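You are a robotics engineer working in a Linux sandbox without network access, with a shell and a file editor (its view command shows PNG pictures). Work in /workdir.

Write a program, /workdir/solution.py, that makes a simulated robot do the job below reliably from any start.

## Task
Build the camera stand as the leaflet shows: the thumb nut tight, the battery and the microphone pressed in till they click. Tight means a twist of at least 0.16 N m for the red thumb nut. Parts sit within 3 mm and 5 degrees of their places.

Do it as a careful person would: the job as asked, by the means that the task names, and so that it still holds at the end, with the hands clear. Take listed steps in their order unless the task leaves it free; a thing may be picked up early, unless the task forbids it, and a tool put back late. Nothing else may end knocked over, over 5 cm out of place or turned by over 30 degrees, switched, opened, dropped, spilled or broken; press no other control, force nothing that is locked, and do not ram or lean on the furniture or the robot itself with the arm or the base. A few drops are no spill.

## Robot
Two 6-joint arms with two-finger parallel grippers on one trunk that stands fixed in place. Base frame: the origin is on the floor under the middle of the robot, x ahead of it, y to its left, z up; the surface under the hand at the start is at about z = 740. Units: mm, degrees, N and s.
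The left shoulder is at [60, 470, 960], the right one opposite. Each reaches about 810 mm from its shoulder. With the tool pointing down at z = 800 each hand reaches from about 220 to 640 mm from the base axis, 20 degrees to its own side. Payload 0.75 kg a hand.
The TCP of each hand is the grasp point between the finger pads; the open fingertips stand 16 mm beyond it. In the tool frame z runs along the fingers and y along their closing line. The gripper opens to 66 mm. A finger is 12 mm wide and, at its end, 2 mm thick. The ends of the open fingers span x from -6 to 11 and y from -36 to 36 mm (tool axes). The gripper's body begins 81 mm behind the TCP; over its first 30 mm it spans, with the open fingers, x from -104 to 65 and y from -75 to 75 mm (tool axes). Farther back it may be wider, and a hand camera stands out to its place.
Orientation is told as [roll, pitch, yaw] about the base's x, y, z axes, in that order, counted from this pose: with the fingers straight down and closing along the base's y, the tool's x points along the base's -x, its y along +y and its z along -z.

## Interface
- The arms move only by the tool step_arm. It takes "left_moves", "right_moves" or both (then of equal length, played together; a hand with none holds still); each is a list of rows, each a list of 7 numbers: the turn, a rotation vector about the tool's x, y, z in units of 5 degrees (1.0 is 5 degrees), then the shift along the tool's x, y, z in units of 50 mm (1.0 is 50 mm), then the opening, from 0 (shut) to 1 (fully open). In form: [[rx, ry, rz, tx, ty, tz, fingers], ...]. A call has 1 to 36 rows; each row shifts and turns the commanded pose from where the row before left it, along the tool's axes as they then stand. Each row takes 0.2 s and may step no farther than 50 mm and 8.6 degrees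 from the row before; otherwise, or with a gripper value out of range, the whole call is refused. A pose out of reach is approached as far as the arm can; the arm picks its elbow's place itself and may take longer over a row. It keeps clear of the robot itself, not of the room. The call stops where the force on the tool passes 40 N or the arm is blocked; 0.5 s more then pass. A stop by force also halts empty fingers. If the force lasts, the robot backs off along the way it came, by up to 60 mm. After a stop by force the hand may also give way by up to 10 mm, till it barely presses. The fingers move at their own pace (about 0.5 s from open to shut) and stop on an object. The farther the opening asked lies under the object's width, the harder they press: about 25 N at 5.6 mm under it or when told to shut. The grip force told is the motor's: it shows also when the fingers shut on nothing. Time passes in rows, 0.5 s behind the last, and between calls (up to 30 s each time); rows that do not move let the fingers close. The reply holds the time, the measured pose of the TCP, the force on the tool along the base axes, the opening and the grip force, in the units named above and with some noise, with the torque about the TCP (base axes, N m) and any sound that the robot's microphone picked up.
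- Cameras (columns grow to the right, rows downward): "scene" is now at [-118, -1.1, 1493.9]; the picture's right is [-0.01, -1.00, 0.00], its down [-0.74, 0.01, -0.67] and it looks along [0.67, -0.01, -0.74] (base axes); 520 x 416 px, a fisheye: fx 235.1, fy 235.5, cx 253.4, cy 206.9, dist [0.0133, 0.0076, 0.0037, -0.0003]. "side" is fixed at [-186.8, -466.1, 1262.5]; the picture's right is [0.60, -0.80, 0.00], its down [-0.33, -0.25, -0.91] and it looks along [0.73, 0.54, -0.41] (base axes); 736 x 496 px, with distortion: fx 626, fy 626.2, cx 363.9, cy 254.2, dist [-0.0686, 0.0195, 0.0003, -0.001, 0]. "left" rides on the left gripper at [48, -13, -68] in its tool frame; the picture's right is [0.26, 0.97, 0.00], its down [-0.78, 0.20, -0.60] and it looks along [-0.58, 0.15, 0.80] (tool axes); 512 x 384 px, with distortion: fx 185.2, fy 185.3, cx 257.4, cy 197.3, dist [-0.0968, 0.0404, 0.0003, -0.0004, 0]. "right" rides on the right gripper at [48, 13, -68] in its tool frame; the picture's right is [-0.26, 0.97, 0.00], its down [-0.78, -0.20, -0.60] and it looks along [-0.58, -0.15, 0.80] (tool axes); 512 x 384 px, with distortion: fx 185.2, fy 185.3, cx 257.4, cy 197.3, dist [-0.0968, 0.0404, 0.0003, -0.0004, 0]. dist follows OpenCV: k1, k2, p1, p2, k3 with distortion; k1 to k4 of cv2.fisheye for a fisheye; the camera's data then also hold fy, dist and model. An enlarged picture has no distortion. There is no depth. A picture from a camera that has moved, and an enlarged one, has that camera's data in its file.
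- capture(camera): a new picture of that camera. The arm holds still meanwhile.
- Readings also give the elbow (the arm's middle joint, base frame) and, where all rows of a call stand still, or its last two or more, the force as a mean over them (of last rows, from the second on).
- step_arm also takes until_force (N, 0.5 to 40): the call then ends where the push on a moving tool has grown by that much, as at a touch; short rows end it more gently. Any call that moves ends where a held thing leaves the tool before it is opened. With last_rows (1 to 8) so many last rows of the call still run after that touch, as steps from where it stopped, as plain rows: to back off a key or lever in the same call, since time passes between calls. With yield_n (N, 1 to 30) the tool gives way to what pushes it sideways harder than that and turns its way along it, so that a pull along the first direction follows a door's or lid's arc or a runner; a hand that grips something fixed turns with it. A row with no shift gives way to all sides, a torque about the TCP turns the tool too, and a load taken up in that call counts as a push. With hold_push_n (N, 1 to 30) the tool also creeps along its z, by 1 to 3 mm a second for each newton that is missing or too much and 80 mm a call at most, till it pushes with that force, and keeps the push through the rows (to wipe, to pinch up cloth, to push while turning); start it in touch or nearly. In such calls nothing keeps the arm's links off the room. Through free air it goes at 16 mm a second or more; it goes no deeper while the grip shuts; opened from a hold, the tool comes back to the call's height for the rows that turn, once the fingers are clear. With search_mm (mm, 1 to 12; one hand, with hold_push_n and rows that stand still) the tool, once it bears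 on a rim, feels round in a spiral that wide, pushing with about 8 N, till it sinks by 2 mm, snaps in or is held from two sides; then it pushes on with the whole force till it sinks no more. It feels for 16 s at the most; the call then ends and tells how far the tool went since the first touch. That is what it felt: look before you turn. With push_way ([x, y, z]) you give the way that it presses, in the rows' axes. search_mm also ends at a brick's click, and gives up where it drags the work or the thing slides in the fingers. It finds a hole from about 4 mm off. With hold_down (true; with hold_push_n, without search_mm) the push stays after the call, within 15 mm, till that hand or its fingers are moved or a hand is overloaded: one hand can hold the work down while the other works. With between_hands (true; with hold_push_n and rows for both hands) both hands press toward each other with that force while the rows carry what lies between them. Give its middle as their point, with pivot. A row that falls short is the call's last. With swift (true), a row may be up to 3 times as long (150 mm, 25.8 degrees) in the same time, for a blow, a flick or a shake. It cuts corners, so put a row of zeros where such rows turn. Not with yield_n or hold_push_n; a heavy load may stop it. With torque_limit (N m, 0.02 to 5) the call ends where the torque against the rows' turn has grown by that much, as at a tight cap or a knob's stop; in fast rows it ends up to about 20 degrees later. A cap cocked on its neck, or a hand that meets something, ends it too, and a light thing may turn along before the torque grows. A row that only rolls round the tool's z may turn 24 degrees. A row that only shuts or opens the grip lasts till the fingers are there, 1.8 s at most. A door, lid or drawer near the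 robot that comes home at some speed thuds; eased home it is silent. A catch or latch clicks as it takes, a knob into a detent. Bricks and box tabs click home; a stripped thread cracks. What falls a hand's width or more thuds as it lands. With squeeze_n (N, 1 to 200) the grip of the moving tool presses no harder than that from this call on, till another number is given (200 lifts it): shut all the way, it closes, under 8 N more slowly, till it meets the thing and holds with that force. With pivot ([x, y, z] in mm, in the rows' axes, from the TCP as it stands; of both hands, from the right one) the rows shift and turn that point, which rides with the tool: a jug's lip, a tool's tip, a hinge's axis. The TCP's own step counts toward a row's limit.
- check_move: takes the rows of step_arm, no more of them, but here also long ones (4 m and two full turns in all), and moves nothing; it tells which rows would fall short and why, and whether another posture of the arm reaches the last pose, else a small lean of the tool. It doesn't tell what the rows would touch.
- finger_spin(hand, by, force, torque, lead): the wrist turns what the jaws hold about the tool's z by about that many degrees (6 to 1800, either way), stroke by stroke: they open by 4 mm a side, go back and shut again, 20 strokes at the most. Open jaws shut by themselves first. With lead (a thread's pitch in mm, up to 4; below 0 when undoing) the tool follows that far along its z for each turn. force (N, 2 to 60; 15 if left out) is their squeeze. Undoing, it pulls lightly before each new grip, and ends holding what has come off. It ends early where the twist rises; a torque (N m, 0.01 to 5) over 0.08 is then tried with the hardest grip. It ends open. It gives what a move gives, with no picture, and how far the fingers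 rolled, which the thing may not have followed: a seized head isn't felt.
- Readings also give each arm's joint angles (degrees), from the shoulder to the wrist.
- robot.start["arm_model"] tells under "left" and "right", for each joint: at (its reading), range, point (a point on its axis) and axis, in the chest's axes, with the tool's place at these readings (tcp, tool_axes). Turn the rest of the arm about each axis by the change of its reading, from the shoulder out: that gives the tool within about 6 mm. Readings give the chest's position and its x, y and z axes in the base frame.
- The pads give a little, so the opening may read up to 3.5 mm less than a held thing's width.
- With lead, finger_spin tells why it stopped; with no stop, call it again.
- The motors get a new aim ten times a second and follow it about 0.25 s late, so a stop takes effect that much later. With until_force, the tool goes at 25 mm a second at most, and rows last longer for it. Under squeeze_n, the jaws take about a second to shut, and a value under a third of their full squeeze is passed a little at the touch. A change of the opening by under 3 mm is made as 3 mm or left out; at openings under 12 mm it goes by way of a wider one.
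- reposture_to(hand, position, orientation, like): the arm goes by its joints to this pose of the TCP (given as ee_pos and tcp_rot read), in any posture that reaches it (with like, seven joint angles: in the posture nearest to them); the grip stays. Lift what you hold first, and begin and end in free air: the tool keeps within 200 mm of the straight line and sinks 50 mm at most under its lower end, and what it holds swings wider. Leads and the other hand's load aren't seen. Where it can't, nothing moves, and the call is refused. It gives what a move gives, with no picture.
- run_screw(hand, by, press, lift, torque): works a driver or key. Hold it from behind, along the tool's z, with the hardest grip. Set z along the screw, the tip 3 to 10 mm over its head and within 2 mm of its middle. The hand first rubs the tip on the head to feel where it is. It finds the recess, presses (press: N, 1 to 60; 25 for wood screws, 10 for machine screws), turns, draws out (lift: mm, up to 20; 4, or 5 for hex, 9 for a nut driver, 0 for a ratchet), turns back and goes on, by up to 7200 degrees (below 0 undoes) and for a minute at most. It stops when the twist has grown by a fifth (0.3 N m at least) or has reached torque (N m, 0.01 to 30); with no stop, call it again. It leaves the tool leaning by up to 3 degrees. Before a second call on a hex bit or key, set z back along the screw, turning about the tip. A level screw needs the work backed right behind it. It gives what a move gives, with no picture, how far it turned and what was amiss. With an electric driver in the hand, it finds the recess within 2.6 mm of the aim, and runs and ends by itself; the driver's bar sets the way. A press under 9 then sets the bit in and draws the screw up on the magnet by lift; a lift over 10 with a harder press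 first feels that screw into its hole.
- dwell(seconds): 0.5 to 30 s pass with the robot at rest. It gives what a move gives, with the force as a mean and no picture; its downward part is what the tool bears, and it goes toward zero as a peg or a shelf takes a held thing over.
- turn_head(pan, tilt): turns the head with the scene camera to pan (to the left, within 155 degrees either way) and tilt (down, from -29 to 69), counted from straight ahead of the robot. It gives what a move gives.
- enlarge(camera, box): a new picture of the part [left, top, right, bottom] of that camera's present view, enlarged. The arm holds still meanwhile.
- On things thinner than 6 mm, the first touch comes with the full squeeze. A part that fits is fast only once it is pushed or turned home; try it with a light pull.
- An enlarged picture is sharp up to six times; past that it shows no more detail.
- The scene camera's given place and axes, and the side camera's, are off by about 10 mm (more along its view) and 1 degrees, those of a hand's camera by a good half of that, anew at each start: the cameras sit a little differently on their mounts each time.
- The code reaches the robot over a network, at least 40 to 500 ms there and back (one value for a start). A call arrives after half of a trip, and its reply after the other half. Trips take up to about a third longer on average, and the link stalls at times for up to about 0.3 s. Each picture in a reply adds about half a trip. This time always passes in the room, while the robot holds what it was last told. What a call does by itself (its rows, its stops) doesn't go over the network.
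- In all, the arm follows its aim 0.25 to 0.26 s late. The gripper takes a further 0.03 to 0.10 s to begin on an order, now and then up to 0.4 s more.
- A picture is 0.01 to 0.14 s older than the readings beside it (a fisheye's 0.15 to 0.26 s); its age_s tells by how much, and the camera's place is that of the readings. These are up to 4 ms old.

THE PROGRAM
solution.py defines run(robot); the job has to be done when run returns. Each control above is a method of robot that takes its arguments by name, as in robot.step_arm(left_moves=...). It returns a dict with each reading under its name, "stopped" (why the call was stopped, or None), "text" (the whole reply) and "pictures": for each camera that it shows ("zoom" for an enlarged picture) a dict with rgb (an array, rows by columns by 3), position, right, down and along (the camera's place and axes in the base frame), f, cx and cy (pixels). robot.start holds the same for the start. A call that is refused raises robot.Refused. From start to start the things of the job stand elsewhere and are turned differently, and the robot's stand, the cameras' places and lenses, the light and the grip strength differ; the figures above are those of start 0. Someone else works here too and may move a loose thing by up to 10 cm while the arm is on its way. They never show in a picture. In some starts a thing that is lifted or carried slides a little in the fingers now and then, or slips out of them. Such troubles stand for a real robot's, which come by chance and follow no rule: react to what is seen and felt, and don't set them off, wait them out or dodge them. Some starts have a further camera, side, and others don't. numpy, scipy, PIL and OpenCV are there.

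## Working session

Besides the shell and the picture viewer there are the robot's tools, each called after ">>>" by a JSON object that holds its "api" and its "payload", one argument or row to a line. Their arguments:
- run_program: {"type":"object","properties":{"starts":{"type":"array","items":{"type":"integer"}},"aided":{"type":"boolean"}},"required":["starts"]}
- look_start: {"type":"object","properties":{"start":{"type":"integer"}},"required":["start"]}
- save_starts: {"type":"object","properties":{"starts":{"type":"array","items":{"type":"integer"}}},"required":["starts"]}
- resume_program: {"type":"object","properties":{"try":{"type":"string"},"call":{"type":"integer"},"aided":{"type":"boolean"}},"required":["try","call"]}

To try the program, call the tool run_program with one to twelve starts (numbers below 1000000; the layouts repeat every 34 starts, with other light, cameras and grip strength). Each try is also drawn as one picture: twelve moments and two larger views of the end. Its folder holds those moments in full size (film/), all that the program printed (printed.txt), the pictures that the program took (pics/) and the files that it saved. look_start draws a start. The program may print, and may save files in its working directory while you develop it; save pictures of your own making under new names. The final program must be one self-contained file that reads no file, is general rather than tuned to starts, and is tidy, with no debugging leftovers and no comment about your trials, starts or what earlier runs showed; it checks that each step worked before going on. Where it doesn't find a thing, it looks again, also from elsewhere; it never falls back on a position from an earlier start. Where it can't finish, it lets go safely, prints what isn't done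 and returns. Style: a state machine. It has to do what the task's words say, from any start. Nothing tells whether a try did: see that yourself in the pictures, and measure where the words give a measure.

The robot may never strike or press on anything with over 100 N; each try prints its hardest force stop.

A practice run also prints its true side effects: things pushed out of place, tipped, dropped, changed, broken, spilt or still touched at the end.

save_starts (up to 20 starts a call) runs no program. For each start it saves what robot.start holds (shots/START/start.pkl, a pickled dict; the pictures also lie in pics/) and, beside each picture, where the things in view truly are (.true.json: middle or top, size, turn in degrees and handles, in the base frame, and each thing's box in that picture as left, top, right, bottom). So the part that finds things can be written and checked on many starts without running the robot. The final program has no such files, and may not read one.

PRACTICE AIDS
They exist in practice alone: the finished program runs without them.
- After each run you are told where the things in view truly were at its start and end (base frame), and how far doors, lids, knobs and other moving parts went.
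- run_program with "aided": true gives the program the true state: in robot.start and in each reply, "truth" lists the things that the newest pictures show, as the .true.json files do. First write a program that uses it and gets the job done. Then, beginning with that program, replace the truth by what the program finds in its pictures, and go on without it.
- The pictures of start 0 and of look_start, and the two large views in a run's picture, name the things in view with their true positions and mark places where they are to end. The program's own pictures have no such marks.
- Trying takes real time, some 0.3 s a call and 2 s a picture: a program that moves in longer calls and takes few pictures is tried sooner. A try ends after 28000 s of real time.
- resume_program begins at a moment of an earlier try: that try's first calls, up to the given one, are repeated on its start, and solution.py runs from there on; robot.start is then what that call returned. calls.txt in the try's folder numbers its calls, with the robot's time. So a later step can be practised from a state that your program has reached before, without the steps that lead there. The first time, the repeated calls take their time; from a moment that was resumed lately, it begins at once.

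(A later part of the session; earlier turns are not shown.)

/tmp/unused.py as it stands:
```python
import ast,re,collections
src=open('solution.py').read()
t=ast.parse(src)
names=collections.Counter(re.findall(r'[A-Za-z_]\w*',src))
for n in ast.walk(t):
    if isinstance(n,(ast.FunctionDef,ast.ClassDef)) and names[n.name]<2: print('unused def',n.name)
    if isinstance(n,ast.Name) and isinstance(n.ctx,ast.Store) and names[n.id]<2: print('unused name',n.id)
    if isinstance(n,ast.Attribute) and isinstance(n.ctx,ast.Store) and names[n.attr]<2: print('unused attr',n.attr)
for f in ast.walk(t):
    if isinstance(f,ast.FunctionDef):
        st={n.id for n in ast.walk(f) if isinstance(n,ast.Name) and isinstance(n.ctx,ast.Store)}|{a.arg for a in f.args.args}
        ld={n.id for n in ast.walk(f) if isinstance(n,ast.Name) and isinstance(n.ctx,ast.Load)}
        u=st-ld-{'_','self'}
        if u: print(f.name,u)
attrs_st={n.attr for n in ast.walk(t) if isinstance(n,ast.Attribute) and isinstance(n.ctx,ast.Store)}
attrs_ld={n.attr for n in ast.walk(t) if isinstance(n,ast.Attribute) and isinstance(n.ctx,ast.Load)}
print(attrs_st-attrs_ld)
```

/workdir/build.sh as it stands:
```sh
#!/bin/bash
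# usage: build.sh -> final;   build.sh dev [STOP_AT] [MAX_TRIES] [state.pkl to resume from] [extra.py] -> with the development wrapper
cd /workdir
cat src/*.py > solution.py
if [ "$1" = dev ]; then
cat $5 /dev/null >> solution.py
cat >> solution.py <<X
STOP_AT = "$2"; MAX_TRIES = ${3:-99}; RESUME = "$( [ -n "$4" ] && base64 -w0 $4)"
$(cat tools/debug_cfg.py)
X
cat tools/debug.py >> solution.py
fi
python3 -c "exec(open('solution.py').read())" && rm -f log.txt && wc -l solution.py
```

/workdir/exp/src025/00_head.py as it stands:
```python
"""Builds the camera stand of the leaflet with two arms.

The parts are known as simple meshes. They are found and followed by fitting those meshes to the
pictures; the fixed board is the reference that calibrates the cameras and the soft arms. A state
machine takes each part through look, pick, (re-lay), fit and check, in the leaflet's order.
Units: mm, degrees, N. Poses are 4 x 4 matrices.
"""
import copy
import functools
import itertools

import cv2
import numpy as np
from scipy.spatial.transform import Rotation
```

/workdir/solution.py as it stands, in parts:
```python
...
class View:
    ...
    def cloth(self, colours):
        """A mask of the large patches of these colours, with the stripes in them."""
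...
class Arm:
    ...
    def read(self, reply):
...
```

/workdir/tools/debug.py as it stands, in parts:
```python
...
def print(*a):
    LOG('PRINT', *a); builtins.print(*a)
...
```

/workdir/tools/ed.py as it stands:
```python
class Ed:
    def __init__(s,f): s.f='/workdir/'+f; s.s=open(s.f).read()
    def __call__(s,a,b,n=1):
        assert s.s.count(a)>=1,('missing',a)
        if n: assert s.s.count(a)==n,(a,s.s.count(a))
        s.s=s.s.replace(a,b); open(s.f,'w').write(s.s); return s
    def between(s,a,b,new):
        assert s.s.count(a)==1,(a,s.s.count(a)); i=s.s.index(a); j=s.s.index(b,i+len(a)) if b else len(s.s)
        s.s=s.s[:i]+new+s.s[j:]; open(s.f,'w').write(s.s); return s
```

>>> {"api": "run_program", "payload": {
  "starts": [156,153,159,165,137,147,169,190,178,183,194,196]
}}

```text
start 156: the program ran to its end; ended at 1731 s after 714 calls; force stops 0; side effects: none; picture: runs/037_start156/film.png
truly, at the start (base frame, mm): square column middle [598.0, 522.0, 836.0], turned -90.0 degrees; black arm middle [414.0, 524.0, 767.0], turned 128.0 degrees; steel counterweight middle [499.0, -20.0, 761.0], turned 98.0 degrees; ring light middle [632.0, -70.0, 758.0], turned -81.0 degrees; blue camera middle [398.0, 40.0, 770.0], turned -4.0 degrees; orange battery middle [658.0, 561.0, 761.0], turned 130.0 degrees; red thumb nut middle [571.0, -287.0, 747.0], turned -97.0 degrees; microphone middle [365.0, -121.0, 755.0], turned 132.0 degrees; steel foot middle [518.0, 163.0, 771.0], turned -90.0 degrees; project board middle [523.0, 160.0, 759.0], turned -90.0 degrees
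truly, at the end (base frame, mm): square column middle [519.0, 204.0, 846.0], turned 180.0 degrees; black arm middle [518.0, 152.0, 916.0], turned -90.0 degrees; steel counterweight middle [519.0, 264.0, 921.0], turned -4.0 degrees; ring light middle [519.0, 93.0, 913.0], turned -85.0 degrees; blue camera middle [518.0, 92.0, 912.0], turned -90.0 degrees; orange battery middle [519.0, 267.0, 772.0], turned 90.0 degrees; red thumb nut middle [518.0, 202.0, 929.0], turned 14.0 degrees; microphone middle [518.0, 91.0, 950.0], turned -109.0 degrees
Setback: the right arm was stopped: stopped in row 7 (right hand): the held thing left the tool; the commanded pose is now the measured one.
seated ['foot', 'batt', 'colu', 'arm', 'thum', 'coun', 'ring', 'came', 'micr'] tries [0, 2, 1, 1, 3, 1, 2, 1, 1] real 2165

start 153: the program ran to its end; ended at 1483 s after 808 calls; force stops 0; side effects: none; picture: runs/037_start153/film.png
truly, at the start (base frame, mm): square column middle [598.0, 422.0, 836.0], turned -90.0 degrees; black arm middle [521.0, 295.0, 767.0], turned 0.0 degrees; steel counterweight middle [378.0, -64.0, 761.0], turned 125.0 degrees; ring light middle [592.0, -173.0, 758.0], turned 96.0 degrees; blue camera middle [482.0, -362.0, 761.0], turned 47.0 degrees; orange battery middle [529.0, 444.0, 762.0], turned -52.0 degrees; red thumb nut middle [560.0, -396.0, 747.0], turned -173.0 degrees; microphone middle [654.0, -288.0, 761.0], turned 171.0 degrees; steel foot middle [518.0, 63.0, 771.0], turned -90.0 degrees; project board middle [523.0, 60.0, 759.0], turned -90.0 degrees
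truly, at the end (base frame, mm): square column middle [519.0, 104.0, 846.0], turned -90.0 degrees; black arm middle [520.0, 52.0, 916.0], turned -89.0 degrees; steel counterweight middle [519.0, 165.0, 921.0], turned 83.0 degrees; ring light middle [521.0, -7.0, 913.0], turned 56.0 degrees; blue camera middle [521.0, -7.0, 912.0], turned 91.0 degrees; orange battery middle [518.0, 167.0, 772.0], turned -90.0 degrees; red thumb nut middle [519.0, 103.0, 929.0], turned 128.0 degrees; microphone middle [521.0, -8.0, 950.0], turned -139.0 degrees
seated ['foot', 'batt', 'colu', 'arm', 'thum', 'coun', 'ring', 'came', 'micr'] tries [0, 1, 1, 1, 4, 1, 1, 1, 2] real 2052

start 159: the program ran to its end; ended at 2079 s after 921 calls; force stops 0; side effects: none; picture: runs/037_start159/film.png
truly, at the start (base frame, mm): square column middle [598.0, 422.0, 836.0], turned -90.0 degrees; black arm middle [440.0, 520.0, 764.0], turned -89.0 degrees; steel counterweight middle [563.0, -415.0, 752.0], turned 23.0 degrees; ring light middle [703.0, -286.0, 755.0], turned 9.0 degrees; blue camera middle [392.0, -247.0, 770.0], turned 17.0 degrees; orange battery middle [723.0, 392.0, 753.0], turned -45.0 degrees; red thumb nut middle [495.0, -366.0, 747.0], turned 5.0 degrees; microphone middle [639.0, 15.0, 761.0], turned -64.0 degrees; steel foot middle [518.0, 63.0, 771.0], turned -90.0 degrees; project board middle [523.0, 60.0, 759.0], turned -90.0 degrees
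truly, at the end (base frame, mm): square column middle [519.0, 104.0, 846.0], turned -90.0 degrees; black arm middle [520.0, 52.0, 916.0], turned -90.0 degrees; steel counterweight middle [520.0, 165.0, 921.0], turned -152.0 degrees; ring light middle [521.0, -6.0, 913.0], turned 30.0 degrees; blue camera middle [521.0, -7.0, 912.0], turned -90.0 degrees; orange battery middle [519.0, 167.0, 772.0], turned -90.0 degrees; red thumb nut middle [520.0, 103.0, 929.0], turned 162.0 degrees; microphone middle [521.0, -8.0, 950.0], turned 162.0 degrees
Setback: the counterweight has slid too far in the jaws.
Setback: the counterweight is not where it was.
seated ['foot', 'batt', 'colu', 'arm', 'thum', 'coun', 'ring', 'came', 'micr'] tries [0, 2, 1, 1, 3, 5, 1, 1, 1] real 2513

start 165: the program ran to its end; ended at 1507 s after 731 calls; force stops 0; side effects: none; picture: runs/037_start165/film.png
truly, at the start (base frame, mm): square column middle [548.0, 422.0, 836.0], turned -90.0 degrees; black arm middle [471.0, 295.0, 767.0], turned 0.0 degrees; steel counterweight middle [397.0, -343.0, 759.0], turned 8.0 degrees; ring light middle [562.0, -148.0, 758.0], turned -5.0 degrees; blue camera middle [535.0, -372.0, 761.0], turned -66.0 degrees; orange battery middle [617.0, 426.0, 762.0], turned 64.0 degrees; red thumb nut middle [308.0, -119.0, 747.0], turned -6.0 degrees; microphone middle [292.0, -305.0, 752.0], turned 119.0 degrees; steel foot middle [468.0, 63.0, 771.0], turned -90.0 degrees; project board middle [473.0, 60.0, 759.0], turned -90.0 degrees
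truly, at the end (base frame, mm): square column middle [469.0, 104.0, 846.0], turned 90.0 degrees; black arm middle [470.0, 52.0, 916.0], turned -89.0 degrees; steel counterweight middle [469.0, 164.0, 921.0], turned 41.0 degrees; ring light middle [470.0, -6.0, 913.0], turned 9.0 degrees; blue camera middle [471.0, -7.0, 912.0], turned 91.0 degrees; orange battery middle [468.0, 167.0, 772.0], turned 90.0 degrees; red thumb nut middle [469.0, 103.0, 929.0], turned 113.0 degrees; microphone middle [471.0, -8.0, 950.0], turned -106.0 degrees
seated ['foot', 'batt', 'colu', 'arm', 'thum', 'coun', 'ring', 'came', 'micr'] tries [0, 2, 1, 1, 3, 2, 1, 1, 1] real 2048

start 137: the program ran to its end; ended at 1564 s after 776 calls; force stops 0; side effects: none; picture: runs/037_start137/film.png
truly, at the start (base frame, mm): square column middle [598.0, 472.0, 836.0], turned -90.0 degrees; black arm middle [521.0, 345.0, 767.0], turned 0.0 degrees; steel counterweight middle [356.0, -323.0, 752.0], turned 2.0 degrees; ring light middle [632.0, -235.0, 758.0], turned -24.0 degrees; blue camera middle [652.0, 162.0, 770.0], turned -68.0 degrees; orange battery middle [522.0, 555.0, 753.0], turned -157.0 degrees; red thumb nut middle [345.0, -257.0, 747.0], turned -40.0 degrees; microphone middle [419.0, -187.0, 761.0], turned -177.0 degrees; steel foot middle [518.0, 113.0, 771.0], turned -90.0 degrees; project board middle [523.0, 110.0, 759.0], turned -90.0 degrees
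truly, at the end (base frame, mm): square column middle [519.0, 154.0, 846.0], turned 0.0 degrees; black arm middle [519.0, 102.0, 916.0], turned -89.0 degrees; steel counterweight middle [518.0, 214.0, 921.0], turned 108.0 degrees; ring light middle [520.0, 43.0, 913.0], turned 58.0 degrees; blue camera middle [520.0, 43.0, 912.0], turned -89.0 degrees; orange battery middle [518.0, 217.0, 772.0], turned 90.0 degrees; red thumb nut middle [519.0, 153.0, 929.0], turned 137.0 degrees; microphone middle [520.0, 41.0, 950.0], turned -179.0 degrees
seated ['foot', 'batt', 'colu', 'arm', 'thum', 'coun', 'ring', 'came', 'micr'] tries [0, 2, 1, 1, 3, 2, 1, 1, 1] real 2107

start 147: the program ran to its end; ended at 1463 s after 664 calls; force stops 0; side effects: none; picture: runs/037_start147/film.png
truly, at the start (base frame, mm): square column middle [548.0, 472.0, 836.0], turned -90.0 degrees; black arm middle [401.0, 361.0, 767.0], turned -173.0 degrees; steel counterweight middle [499.0, -262.0, 761.0], turned 148.0 degrees; ring light middle [535.0, -115.0, 758.0], turned -90.0 degrees; blue camera middle [330.0, -339.0, 761.0], turned 10.0 degrees; orange battery middle [466.0, 524.0, 758.0], turned -168.0 degrees; red thumb nut middle [695.0, -192.0, 747.0], turned 23.0 degrees; microphone middle [341.0, -22.0, 761.0], turned 71.0 degrees; steel foot middle [468.0, 113.0, 771.0], turned -90.0 degrees; project board middle [473.0, 110.0, 759.0], turned -90.0 degrees
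truly, at the end (base frame, mm): square column middle [469.0, 154.0, 846.0], turned -90.0 degrees; black arm middle [469.0, 102.0, 916.0], turned -90.0 degrees; steel counterweight middle [469.0, 214.0, 921.0], turned -3.0 degrees; ring light middle [469.0, 43.0, 913.0], turned -101.0 degrees; blue camera middle [469.0, 42.0, 912.0], turned 91.0 degrees; orange battery middle [469.0, 217.0, 772.0], turned -90.0 degrees; red thumb nut middle [469.0, 152.0, 929.0], turned 63.0 degrees; microphone middle [469.0, 41.0, 950.0], turned -78.0 degrees
seated ['foot', 'batt', 'colu', 'arm', 'thum', 'coun', 'ring', 'came', 'micr'] tries [0, 1, 1, 1, 3, 2, 1, 1, 1] real 2008

start 169: the program ran to its end; ended at 1476 s after 766 calls; force stops 0; side effects: none; picture: runs/037_start169/film.png
truly, at the start (base frame, mm): square column middle [648.0, 472.0, 836.0], turned -90.0 degrees; black arm middle [571.0, 345.0, 767.0], turned 0.0 degrees; steel counterweight middle [425.0, -22.0, 761.0], turned -50.0 degrees; ring light middle [683.0, -112.0, 758.0], turned -7.0 degrees; blue camera middle [600.0, -235.0, 770.0], turned -73.0 degrees; orange battery middle [439.0, 496.0, 762.0], turned 110.0 degrees; red thumb nut middle [397.0, -174.0, 747.0], turned 178.0 degrees; microphone middle [517.0, -291.0, 761.0], turned 138.0 degrees; steel foot middle [568.0, 113.0, 771.0], turned -90.0 degrees; project board middle [573.0, 110.0, 759.0], turned -90.0 degrees
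truly, at the end (base frame, mm): square column middle [568.0, 154.0, 846.0], turned -90.0 degrees; black arm middle [568.0, 102.0, 916.0], turned -89.0 degrees; steel counterweight middle [568.0, 215.0, 921.0], turned -49.0 degrees; ring light middle [568.0, 44.0, 913.0], turned 18.0 degrees; blue camera middle [569.0, 43.0, 912.0], turned -90.0 degrees; orange battery middle [568.0, 217.0, 772.0], turned 90.0 degrees; red thumb nut middle [568.0, 153.0, 929.0], turned -52.0 degrees; microphone middle [569.0, 42.0, 950.0], turned 179.0 degrees
Setback: the thumb nut is not where it was.
seated ['foot', 'batt', 'colu', 'arm', 'thum', 'coun', 'ring', 'came', 'micr'] tries [0, 1, 1, 1, 4, 1, 1, 2, 1] real 2075

start 190: the program ran to its end; ended at 1676 s after 703 calls; force stops 0; side effects: none; picture: runs/037_start190/film.png
truly, at the start (base frame, mm): square column middle [598.0, 522.0, 836.0], turned -90.0 degrees; black arm middle [414.0, 524.0, 767.0], turned 128.0 degrees; steel counterweight middle [499.0, -20.0, 761.0], turned 98.0 degrees; ring light middle [632.0, -70.0, 758.0], turned -81.0 degrees; blue camera middle [398.0, 40.0, 770.0], turned -4.0 degrees; orange battery middle [658.0, 561.0, 761.0], turned 130.0 degrees; red thumb nut middle [571.0, -287.0, 747.0], turned -97.0 degrees; microphone middle [365.0, -121.0, 755.0], turned 132.0 degrees; steel foot middle [518.0, 163.0, 771.0], turned -90.0 degrees; project board middle [523.0, 160.0, 759.0], turned -90.0 degrees
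truly, at the end (base frame, mm): square column middle [519.0, 204.0, 846.0], turned 0.0 degrees; black arm middle [519.0, 152.0, 916.0], turned -90.0 degrees; steel counterweight middle [519.0, 264.0, 921.0], turned 55.0 degrees; ring light middle [519.0, 93.0, 913.0], turned -87.0 degrees; blue camera middle [519.0, 92.0, 912.0], turned -90.0 degrees; orange battery middle [519.0, 267.0, 772.0], turned 90.0 degrees; red thumb nut middle [519.0, 202.0, 929.0], turned 45.0 degrees; microphone middle [519.0, 91.0, 950.0], turned -106.0 degrees
Setback: the counterweight is not where it was.
seated ['foot', 'batt', 'colu', 'arm', 'thum', 'coun', 'ring', 'came', 'micr'] tries [0, 2, 1, 1, 3, 2, 1, 1, 1] real 2138

start 178: the program ran to its end; ended at 1584 s after 732 calls; force stops 0; side effects: none; picture: runs/037_start178/film.png
truly, at the start (base frame, mm): square column middle [548.0, 472.0, 836.0], turned -90.0 degrees; black arm middle [471.0, 345.0, 767.0], turned 0.0 degrees; steel counterweight middle [313.0, -136.0, 758.0], turned -45.0 degrees; ring light middle [535.0, -115.0, 758.0], turned -90.0 degrees; blue camera middle [348.0, 105.0, 770.0], turned -134.0 degrees; orange battery middle [360.0, 481.0, 762.0], turned 69.0 degrees; red thumb nut middle [504.0, -362.0, 747.0], turned -24.0 degrees; microphone middle [368.0, -250.0, 761.0], turned -108.0 degrees; steel foot middle [468.0, 113.0, 771.0], turned -90.0 degrees; project board middle [473.0, 110.0, 759.0], turned -90.0 degrees
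truly, at the end (base frame, mm): square column middle [469.0, 154.0, 846.0], turned -90.0 degrees; black arm middle [469.0, 102.0, 916.0], turned -89.0 degrees; steel counterweight middle [469.0, 214.0, 921.0], turned -6.0 degrees; ring light middle [470.0, 43.0, 913.0], turned -103.0 degrees; blue camera middle [470.0, 43.0, 912.0], turned 91.0 degrees; orange battery middle [469.0, 217.0, 772.0], turned 90.0 degrees; red thumb nut middle [469.0, 153.0, 929.0], turned 175.0 degrees; microphone middle [470.0, 42.0, 950.0], turned -103.0 degrees
seated ['foot', 'batt', 'colu', 'arm', 'thum', 'coun', 'ring', 'came', 'micr'] tries [0, 1, 1, 1, 4, 1, 1, 1, 1] real 2153

start 183: the program ran to its end; ended at 1598 s after 706 calls; force stops 0; side effects: none; picture: runs/037_start183/film.png
truly, at the start (base frame, mm): square column middle [548.0, 422.0, 836.0], turned -90.0 degrees; black arm middle [387.0, 316.0, 767.0], turned 178.0 degrees; steel counterweight middle [512.0, -412.0, 752.0], turned -118.0 degrees; ring light middle [498.0, -177.0, 758.0], turned 74.0 degrees; blue camera middle [346.0, 47.0, 770.0], turned 29.0 degrees; orange battery middle [463.0, 434.0, 762.0], turned -136.0 degrees; red thumb nut middle [353.0, -140.0, 756.0], turned 86.0 degrees; microphone middle [671.0, -341.0, 752.0], turned 164.0 degrees; steel foot middle [468.0, 63.0, 771.0], turned -90.0 degrees; project board middle [473.0, 60.0, 759.0], turned -90.0 degrees
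truly, at the end (base frame, mm): square column middle [469.0, 103.0, 846.0], turned 90.0 degrees; black arm middle [470.0, 52.0, 916.0], turned -90.0 degrees; steel counterweight middle [469.0, 164.0, 921.0], turned -105.0 degrees; ring light middle [469.0, -7.0, 913.0], turned -13.0 degrees; blue camera middle [470.0, -8.0, 912.0], turned 90.0 degrees; orange battery middle [469.0, 166.0, 772.0], turned 90.0 degrees; red thumb nut middle [469.0, 102.0, 929.0], turned 125.0 degrees; microphone middle [470.0, -9.0, 950.0], turned 170.0 degrees
seated ['foot', 'batt', 'colu', 'arm', 'thum', 'coun', 'ring', 'came', 'micr'] tries [0, 1, 1, 1, 2, 3, 1, 1, 1] real 2101

start 194: the program ran to its end; ended at 1475 s after 739 calls; force stops 0; side effects: none; picture: runs/037_start194/film.png
truly, at the start (base frame, mm): square column middle [548.0, 322.0, 836.0], turned -90.0 degrees; black arm middle [418.0, 286.0, 767.0], turned -90.0 degrees; steel counterweight middle [338.0, -226.0, 761.0], turned 83.0 degrees; ring light middle [542.0, -296.0, 758.0], turned 101.0 degrees; blue camera middle [272.0, -87.0, 761.0], turned -60.0 degrees; orange battery middle [315.0, 50.0, 760.0], turned 138.0 degrees; red thumb nut middle [428.0, -335.0, 756.0], turned 162.0 degrees; microphone middle [492.0, -469.0, 752.0], turned 12.0 degrees; steel foot middle [468.0, -37.0, 771.0], turned -90.0 degrees; project board middle [473.0, -40.0, 759.0], turned -90.0 degrees
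truly, at the end (base frame, mm): square column middle [469.0, 4.0, 846.0], turned -90.0 degrees; black arm middle [470.0, -48.0, 916.0], turned -89.0 degrees; steel counterweight middle [469.0, 64.0, 921.0], turned 172.0 degrees; ring light middle [471.0, -107.0, 913.0], turned -39.0 degrees; blue camera middle [472.0, -107.0, 913.0], turned 91.0 degrees; orange battery middle [468.0, 67.0, 772.0], turned -90.0 degrees; red thumb nut middle [470.0, 3.0, 929.0], turned -72.0 degrees; microphone middle [472.0, -108.0, 950.0], turned -80.0 degrees
seated ['foot', 'batt', 'colu', 'arm', 'thum', 'coun', 'ring', 'came', 'micr'] tries [0, 1, 1, 1, 2, 1, 1, 2, 1] real 2063

start 196: the program ran to its end; ended at 1448 s after 712 calls; force stops 0; side effects: none; picture: runs/037_start196/film.png
truly, at the start (base frame, mm): square column middle [548.0, 522.0, 836.0], turned -90.0 degrees; black arm middle [424.0, 522.0, 767.0], turned -89.0 degrees; steel counterweight middle [289.0, -32.0, 752.0], turned -173.0 degrees; ring light middle [535.0, -65.0, 758.0], turned -90.0 degrees; blue camera middle [495.0, -196.0, 770.0], turned -173.0 degrees; orange battery middle [607.0, 523.0, 762.0], turned -90.0 degrees; red thumb nut middle [602.0, -219.0, 756.0], turned 180.0 degrees; microphone middle [487.0, -277.0, 752.0], turned -71.0 degrees; steel foot middle [468.0, 163.0, 771.0], turned -90.0 degrees; project board middle [473.0, 160.0, 759.0], turned -90.0 degrees
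truly, at the end (base frame, mm): square column middle [468.0, 204.0, 846.0], turned -90.0 degrees; black arm middle [468.0, 152.0, 916.0], turned -90.0 degrees; steel counterweight middle [469.0, 264.0, 921.0], turned 130.0 degrees; ring light middle [467.0, 93.0, 913.0], turned -35.0 degrees; blue camera middle [468.0, 93.0, 912.0], turned -90.0 degrees; orange battery middle [468.0, 267.0, 772.0], turned -90.0 degrees; red thumb nut middle [468.0, 203.0, 929.0], turned 68.0 degrees; microphone middle [468.0, 92.0, 950.0], turned -135.0 degrees
Setback: the right arm was stopped: stopped in row 11 (right hand): the held thing left the tool; the commanded pose is now the measured one.
seated ['foot', 'batt', 'colu', 'arm', 'thum', 'coun', 'ring', 'came', 'micr'] tries [0, 2, 1, 1, 3, 1, 2, 1, 1] real 1985
```

```bash
cd /workdir; pkill -f "free -m" ; sort -k2 -n /tmp/mem.log | tail -1; tail -1 /tmp/mem.log; ls runs/037_start194 runs/037_start194/film | tr '\n' ' '; python3 -c "
import cv2; im=cv2.imread('/workdir/runs/037_start194/film.png'); print(im.shape)"; tail -1 runs/037_start194/log.txt | cut -c1-600
```

```text
19:12 2877 oom_kill 1
20:02 352 oom_kill 1
runs/037_start194: calls.txt film film.png log.txt o pics printed.txt raw.pkl s solution.py  runs/037_start194/film: 00_0s.png 01_46s.png 02_110s.png 03_174s.png 04_251s.png 05_351s.png 06_491s.png 07_680s.png 08_932s.png 09_1090s.png 10_1282s.png 11_1475s.png (1000, 1280, 3)
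1474.6 2063 END {'foot': '[0. 0. 0.] t0.0 y0', 'battery': '[ -5.  106.9  19. ] t0.0 y0', 'column': '[-5.  44.8 19. ] t0.0 y0', 'arm': '[ -5.   44.8 159. ] t0.0 y-90', 'thumb nut': '[ -5.   44.8 181.4] t0.0 y0', 'counterweight': '[ -5.  106.9 166.2] t0.0 y-90', 'ring light': '[ -5.  -65.4 166. ] t0.0 y-90', 'camera': '[ -5.  -65.4 152.9] t0.0 y-90', 'microphone': '[ -5.  -65.4 181.9] t0.0 y-90'} base [472.28 -62.83 729.16]
```

View /workdir/runs/037_start194/film.png

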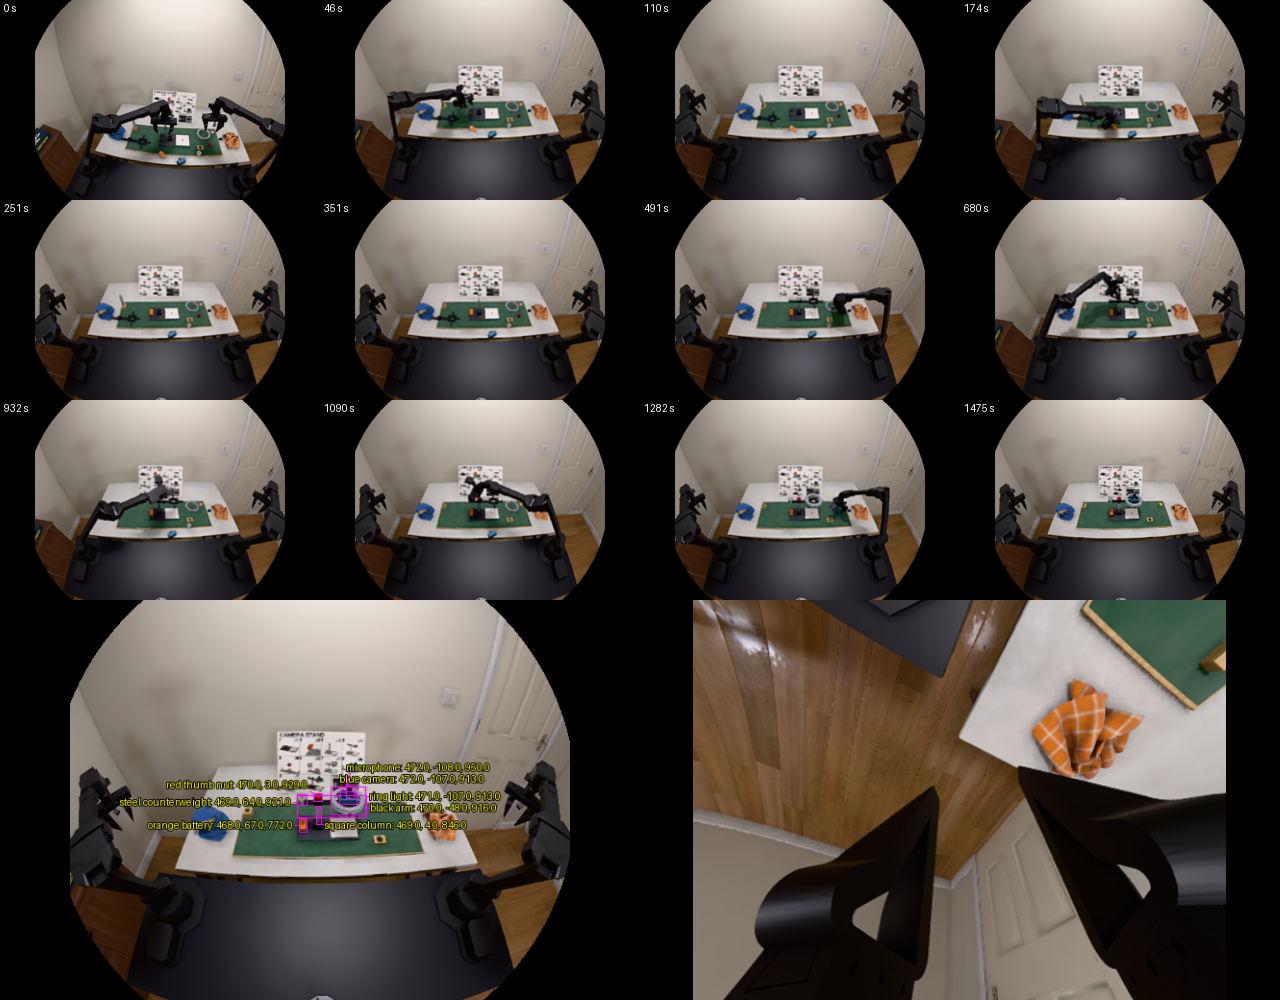

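```bash
cd /workdir && for s in 156 196; do echo "## $s"; grep -vE "weigh#0|fit#|survey#|settle" runs/037_start$s/log.txt | grep -B7 -A14 "PRINT" | cut -c1-175; done; echo "## 159";  grep -E "touch|PRINT|move count|width|held" runs/037_start159/log.txt | awk '/move count/{p=1} p' | head -42 | cut -c1-165
```

```text
## 156
1296.8 1716 == reach ring light call 392
1317.0 1729   weigh#115 ring light 0.70 [ 108.9 -230.5    8.7] t0.3 y-2 moved 1.1 0.4
1322.1 1738   weigh#117 ring light 0.68 [ 109.4 -230.3    8.6] t0.2 y3 moved 0.5 0.1
1329.1 1741 == grasp ring light call 398
1335.7 1748   width 17.8
1335.7 1748 == carry ring light call 401
1335.7 1751     ! step_arm stopped in row 7 (right hand): the held thing left the tool; the commanded pose is now the measured one
1338.8 1751 PRINT Setback: the right arm was stopped: stopped in row 7 (right hand): the held thing left the tool; the commanded pose is now the measured one.
1338.8 1751 == recover ring light call 402
1345.5 1754 == survey ring light call 405
1358.8 1768   find ring light 0.86 [ 101.3 -227.6    9.4] t0.4 y2
1358.8 1771 == plan ring light call 408
1358.8 1773   move ring light right cost 3.5  w 18.4 final tilts 45 45 [ 29.  60.  59.  52.  43. -84.] [ 52.  52.  43.  18.  42. -23.]
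1358.8 1773 == reach ring light call 408
1380.6 1786   weigh#120 ring light 0.66 [ 102.1 -227.6    8.6] t0.1 y2 moved 1.1 0.4
1385.7 1792   weigh#122 ring light 0.62 [ 104.2 -226.7    8.5] t0.7 y2 moved 2.4 0.6
1394.1 1796 == grasp ring light call 415
1400.9 1803   width 17.8
1400.9 1803 == carry ring light call 418
1409.2 1817   held: off [ 5.6 -3.4 23.5  0.7  0.1 -0.6] target moved [-1.2  1.8  2.9 -1.3  0.   0. ] grip [ 0.3 -1.5  1.2  0.2  0.1 -0.2] w 17.8
1409.2 1817 == fit ring light call 419
1419.1 1828   held: off [ 0.9  1.  10.2  0.3  0.8 -0.3] target moved [-0.2 -0.1  0.9 -0.4 -0.9  0. ] grip [-0.2 -1.7  1.4  0.4 -0.  -0.1] w 17.8
## 196
1120.0 1587   weigh#121 ring light 0.78 [  62.9 -225.7    9.1] t0.4 y5 moved 0.0 0.0
1125.1 1593   weigh#123 ring light 0.76 [  62.4 -225.2    8.5] t0.2 y5 moved 0.9 0.6
1125.1 1593   weigh#125 ring light 0.76 [  61.7 -224.9    8.8] t0.2 y6 moved 0.0 0.0
1132.6 1597 == grasp ring light call 415
1138.5 1604   width 17.7
1138.5 1604 == carry ring light call 418
1138.5 1607     ! step_arm stopped in row 11 (right hand): the held thing left the tool; the commanded pose is now the measured one
1142.0 1607 PRINT Setback: the right arm was stopped: stopped in row 11 (right hand): the held thing left the tool; the commanded pose is now the measured one.
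1142.0 1607 == recover ring light call 419
1148.2 1611 == survey ring light call 422
1160.4 1634   find ring light 0.95 [  59.9 -245.8    9.3] t0.3 y2
1160.4 1639 == plan ring light call 425
1160.4 1640   move ring light right cost 3.0  w 18.4 final tilts 35 35 [ 51.  55.  64. -40.  66. -73.] [  57.   51.   42.  -24.   61. -137.]
1160.4 1640 == reach ring light call 425
1180.6 1653   weigh#128 ring light 0.81 [  60.6 -246.3    9.1] t0.2 y3 moved 0.9 0.2
1180.6 1654   weigh#130 ring light 0.81 [  60.6 -246.3    9.1] t0.1 y1 moved 0.0 0.0
1185.3 1658   weigh#132 ring light 0.73 [  60.6 -246.4    9.1] t0.1 y7 moved 0.1 0.2
1185.3 1659   weigh#134 ring light 0.71 [  60.6 -246.4    9.1] t0.1 y6 moved 0.0 0.0
1191.2 1662 == grasp ring light call 431
1197.0 1668   width 17.7
1197.0 1668 == carry ring light call 434
1205.9 1682   held: off [ 2.2 -1.1 26.5  1.9  0.7  0.2] target moved [-2.1  0.7  4.  -1.8 -0.2  0. ] grip [ 0.3  0.9  1.6  0.7 -0.3  0.1] w 17.7
## 159
1255.4 1767   move counterweight right cost 4.6  w 38 RELAY [-120.    0.    9.] t0.0 y-15 tilts 12 25 [  6.  41.  86.   9.  43. -46.] [ 62.  58.  56. -22.  46.  43.]
1308.8 1795     touch levelled by [ 0.1 -0.1  5.6]
1308.8 1795     touch [  48.8 -464.    23.8] HIT best (44-465j) 0.28
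1329.1 1809     touch [  61.4 -476.4   24. ] HIT best (48-468j) 0.43
1347.5 1821     touch [  74.6 -465.9   23.9] HIT best (56-467j) 0.50
1367.6 1835     touch [  71.  -486.2   24. ] HIT best (59-473j) 0.64
1383.7 1844     touch [  82.2 -467.    18.8]  best (55-474j) 0.82
1401.2 1854     touch [  71.5 -489.5   20. ]  best (53-471j) 0.88
1413.0 1869   move counterweight right cost 4.8  w 38 RELAY [-120. -120.    9.] t0.0 y90 tilts 0 0 [ 8. 48. 74. -4. 58.  9.] [ 52.  51.  66.  -4.  63. -38.]
1445.3 1892   width 37.4
1454.8 1903   held: off [-0.7 -7.7 39.1 -0.   1.   0.3] target moved [0. 0. 0. 0. 0. 0.] grip [ 7.6  0.6  3.  -0.7  0.1  0. ] w 37.4
1454.8 1903 PRINT Setback: the counterweight has slid too far in the jaws.
1470.7 1922   held: off [ 1.3 -3.  40.7 -0.5 -0.6  0. ] target moved [0. 0. 0. 0. 0. 0.] grip [-1.  -0.9  0.3  0.3 -0.2 -0. ] w 37.4
1503.6 1969   move counterweight right cost 5.0  w 38 RELAY [-120.    0.    9.] t0.0 y-60 tilts 25 25 [  13.   36.   99.   31.   44. -102.] [ 63.  58.  56. -21.  46.
1541.3 2002   width 37.4
1552.6 2017   held: off [ 0.8 -0.2 33.9 -0.6  1.1 -0.5] target moved [ 0. -0.  0.  0.  0.  0.] grip [-0.1 -0.2  0.4 -0.1  0.7  0.3] w 37.4
1588.2 2059   move counterweight left cost 0.1  w 38 final tilts 5 5 [ 49.  47.  74.   5.  55. 124.] [ 32.  37.  59.   3.  77. 139.]
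1610.6 2073 PRINT Setback: the counterweight is not where it was.
1632.7 2097   move counterweight left cost 0.3  w 38 final tilts 15 15 [ 51.  40.  89. -19.  48.  95.] [ 29.  35.  64.  14.  71. -61.]
1673.7 2123   width 37.4
1686.1 2139   held: off [-1.5  4.7 51.8 -1.5  0.2 -0. ] target moved [ 1.7 -2.6  1.9  1.3 -0.3 -0. ] grip [ 0.3  0.2 -0.6 -0.6 -0.2  0. ] w 37.4
1695.6 2150   held: off [-0.4 -0.5 32.3 -0.1  0.3  0.5] target moved [-0.   0.2  0.   0.2 -0.3 -0. ] grip [-0.1  0.1 -0.2 -0.6 -0.1  0. ] w 37.4
1782.3 2230   width 17.7
1792.3 2243   held: off [ 2.   0.  29.9  0.6  0.4 -0.3] target moved [-2.3  0.6  3.  -1.1 -0.8  0. ] grip [ 0.5 -1.   1.9  0.6  0.5 -0.2] w 17.7
1800.2 2252   held: off [-0.8  0.  12.   0.7  0.4 -0.2] target moved [-0.1 -0.3  0.6 -0.3 -0.2 -0. ] grip [ 0.3 -0.4  1.5  0.5  0.1  0.1] w 17.7
1887.4 2322   width 41.5
1897.5 2335   held: off [ 2.6 -1.9 31.3 -1.7 -0.3  0.3] target moved [-0.4 -0.6 -0.5  0.4  1.2 -0.3] grip [ 0.5  1.1 -0.9  0.4 -0.7  0.3] w 41.5
1914.7 2352   held: off [ 0.6 -1.  12.8 -0.2  0.  -0.1] target moved [-0.1  0.   0.2 -0.1 -0.4  0. ] grip [-0.4  1.1 -0.3  0.2 -0.7  0.3] w 41.5
2004.4 2431   width 22.3
2016.1 2444   held: off [-4.7  1.1 43.5 -1.3  0.  -0.5] target moved [ 2.  -2.2 -2.   1.4  0.2 -0. ] grip [ 0.5  0.  -0.9  0.1  0.2 -0. ] w 22.3
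2025.9 2453   held: off [ 1.3 -0.1 17.6 -0.1 -1.   0.4] target moved [ 0.4 -0.1 -0.4  0.2  0.1  0. ] grip [ 0.1  0.7 -0.7 -0.1 -0.2  0.3] w 22.3
```

```bash
cd /workdir && python3 - <<'E'
exec(open('tools/ed.py').read())
e=Ed('src/00_head.py')
e('''machine takes each part through look, pick, (re-lay), fit and check, in the leaflet's order.
''','''machine takes each part through look, pick, (re-lay), fit and check, in the leaflet's order.
A part that the head camera misses is sought with the hands' cameras, or felt for under cloth.
''')
e=Ed('src/80_job.py')
e('''# Places that a hand looks at when the head camera does not find a part.''','''# Places that a hand looks at when the head camera does not find a part, and the sides (degrees) that it looks from.''')
E
./build.sh && awk 'length>120' solution.py | wc -l; python3 /tmp/unused.py; python3 -m pyflakes solution.py 2>&1 | head; grep -nE "open\(|pickle|truth|TODO|debug|start [0-9]|trial|run [0-9]" solution.py; grep -n "print(" solution.py | cut -c1-130; sed -n '/    def search(self):/,/    # -.* states: moving/p' solution.py; cp solution.py exp/sol038.py
```

```text
2551 solution.py
0
set()
python3.13: No module named pyflakes
1932:                print(f"Setback: {setback}.")
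1937:                print(f"Not done: the {part.name} is not fitted.")
2065:            print(f"The {part.name} has come off.")
2227:                    print("The leaflet is not seen; the hands keep clear of the back of the table.")
2233:        print("The board was not found.")
2365:            print(f"No hand can bring the {self.part.name} to its place from where it seems to lie.")
    def search(self):
        """Looks for a part with the hands' cameras; each search looks from another side and is less choosy.

        What it finds is then looked at from all sides. It skips places at which the part has been missed twice."""
        part, earlier, others = self.part, self.searches[self.part], scenery(self.bodies(self.part))
        barred = [a for a, b in itertools.combinations(self.barred[part], 2) if np.linalg.norm(a - b) < 25]
        self.tries[part] += 1
        self.searches[part] += 1
        for spot in LOOKOUTS if part.pose is None else [part.middle()[:2]] + LOOKOUTS:
            views = self.look_out(spot, SIDES[earlier % 3])
            score, pose = find(part, views, others, barred)
            if score > max(0.45 - 0.05 * earlier * (part.pose is None), 0.3):
                part.pose = pose
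                views += [view for side in SIDES for view in self.look_out(part.middle()[:2], side)]
                part.found_at(best_of([(score / 3, pose), find(part, views, others, barred)])[1])
                return self.survey
        del self.barred[part][:1]
        if not (earlier and self.may_feel()):
            raise Setback(f"the {part.name} is not to be seen")
        return self.feel

    def feel(self):
        """Feels for a part where cloth may hide it, touch by touch, with the shut fingertips.

        An arm goes all the way down till it has met the part or the table once, which tells its true height."""
        part, self.move = self.part, None
        hunch, relief, levelled = Hunch(part, self.covered), self.relief(part), set()
        for _ in range(TOUCHES):
            arm, tool = hunch.next_touch(self.arms, relief)
            depth, leeway = (TOUCH_TO, 4.5) if arm in levelled else (hunch.height + 10, 7.5)
            self.make_way_for(arm)
            arm.opening = 0.0
            self.travel(arm, arm.joints(shift(z=TOUCH_FROM) @ tool), relief)
            held_up = arm.lower(shift(z=3 - depth) @ tool, SHUT_TIPS, depth - 3) > -3
            height = apply(arm.pose, SHUT_TIPS)[2]
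            hit = held_up and abs(height - hunch.height) < leeway
            if hit or held_up and height < leeway:
                arm.calibration.learn_height(arm.q, SHUT_TIPS, hunch.height * hit)
                levelled.add(arm)
            hunch.touched(arm.pose, hit)
            self.touches[part] += 1
            arm.line(shift(z=TOUCH_FROM + max(hunch.height - height, 0)) @ arm.pose)
            if (pose := hunch.pose()) is not None:
                part.found_at(pose, felt=True)
                return self.survey
        part.left_its_place()
        raise Setback(f"the {part.name} is neither to be seen nor to be felt")

    # ------------------------------------------------------------ states: moving a part
```

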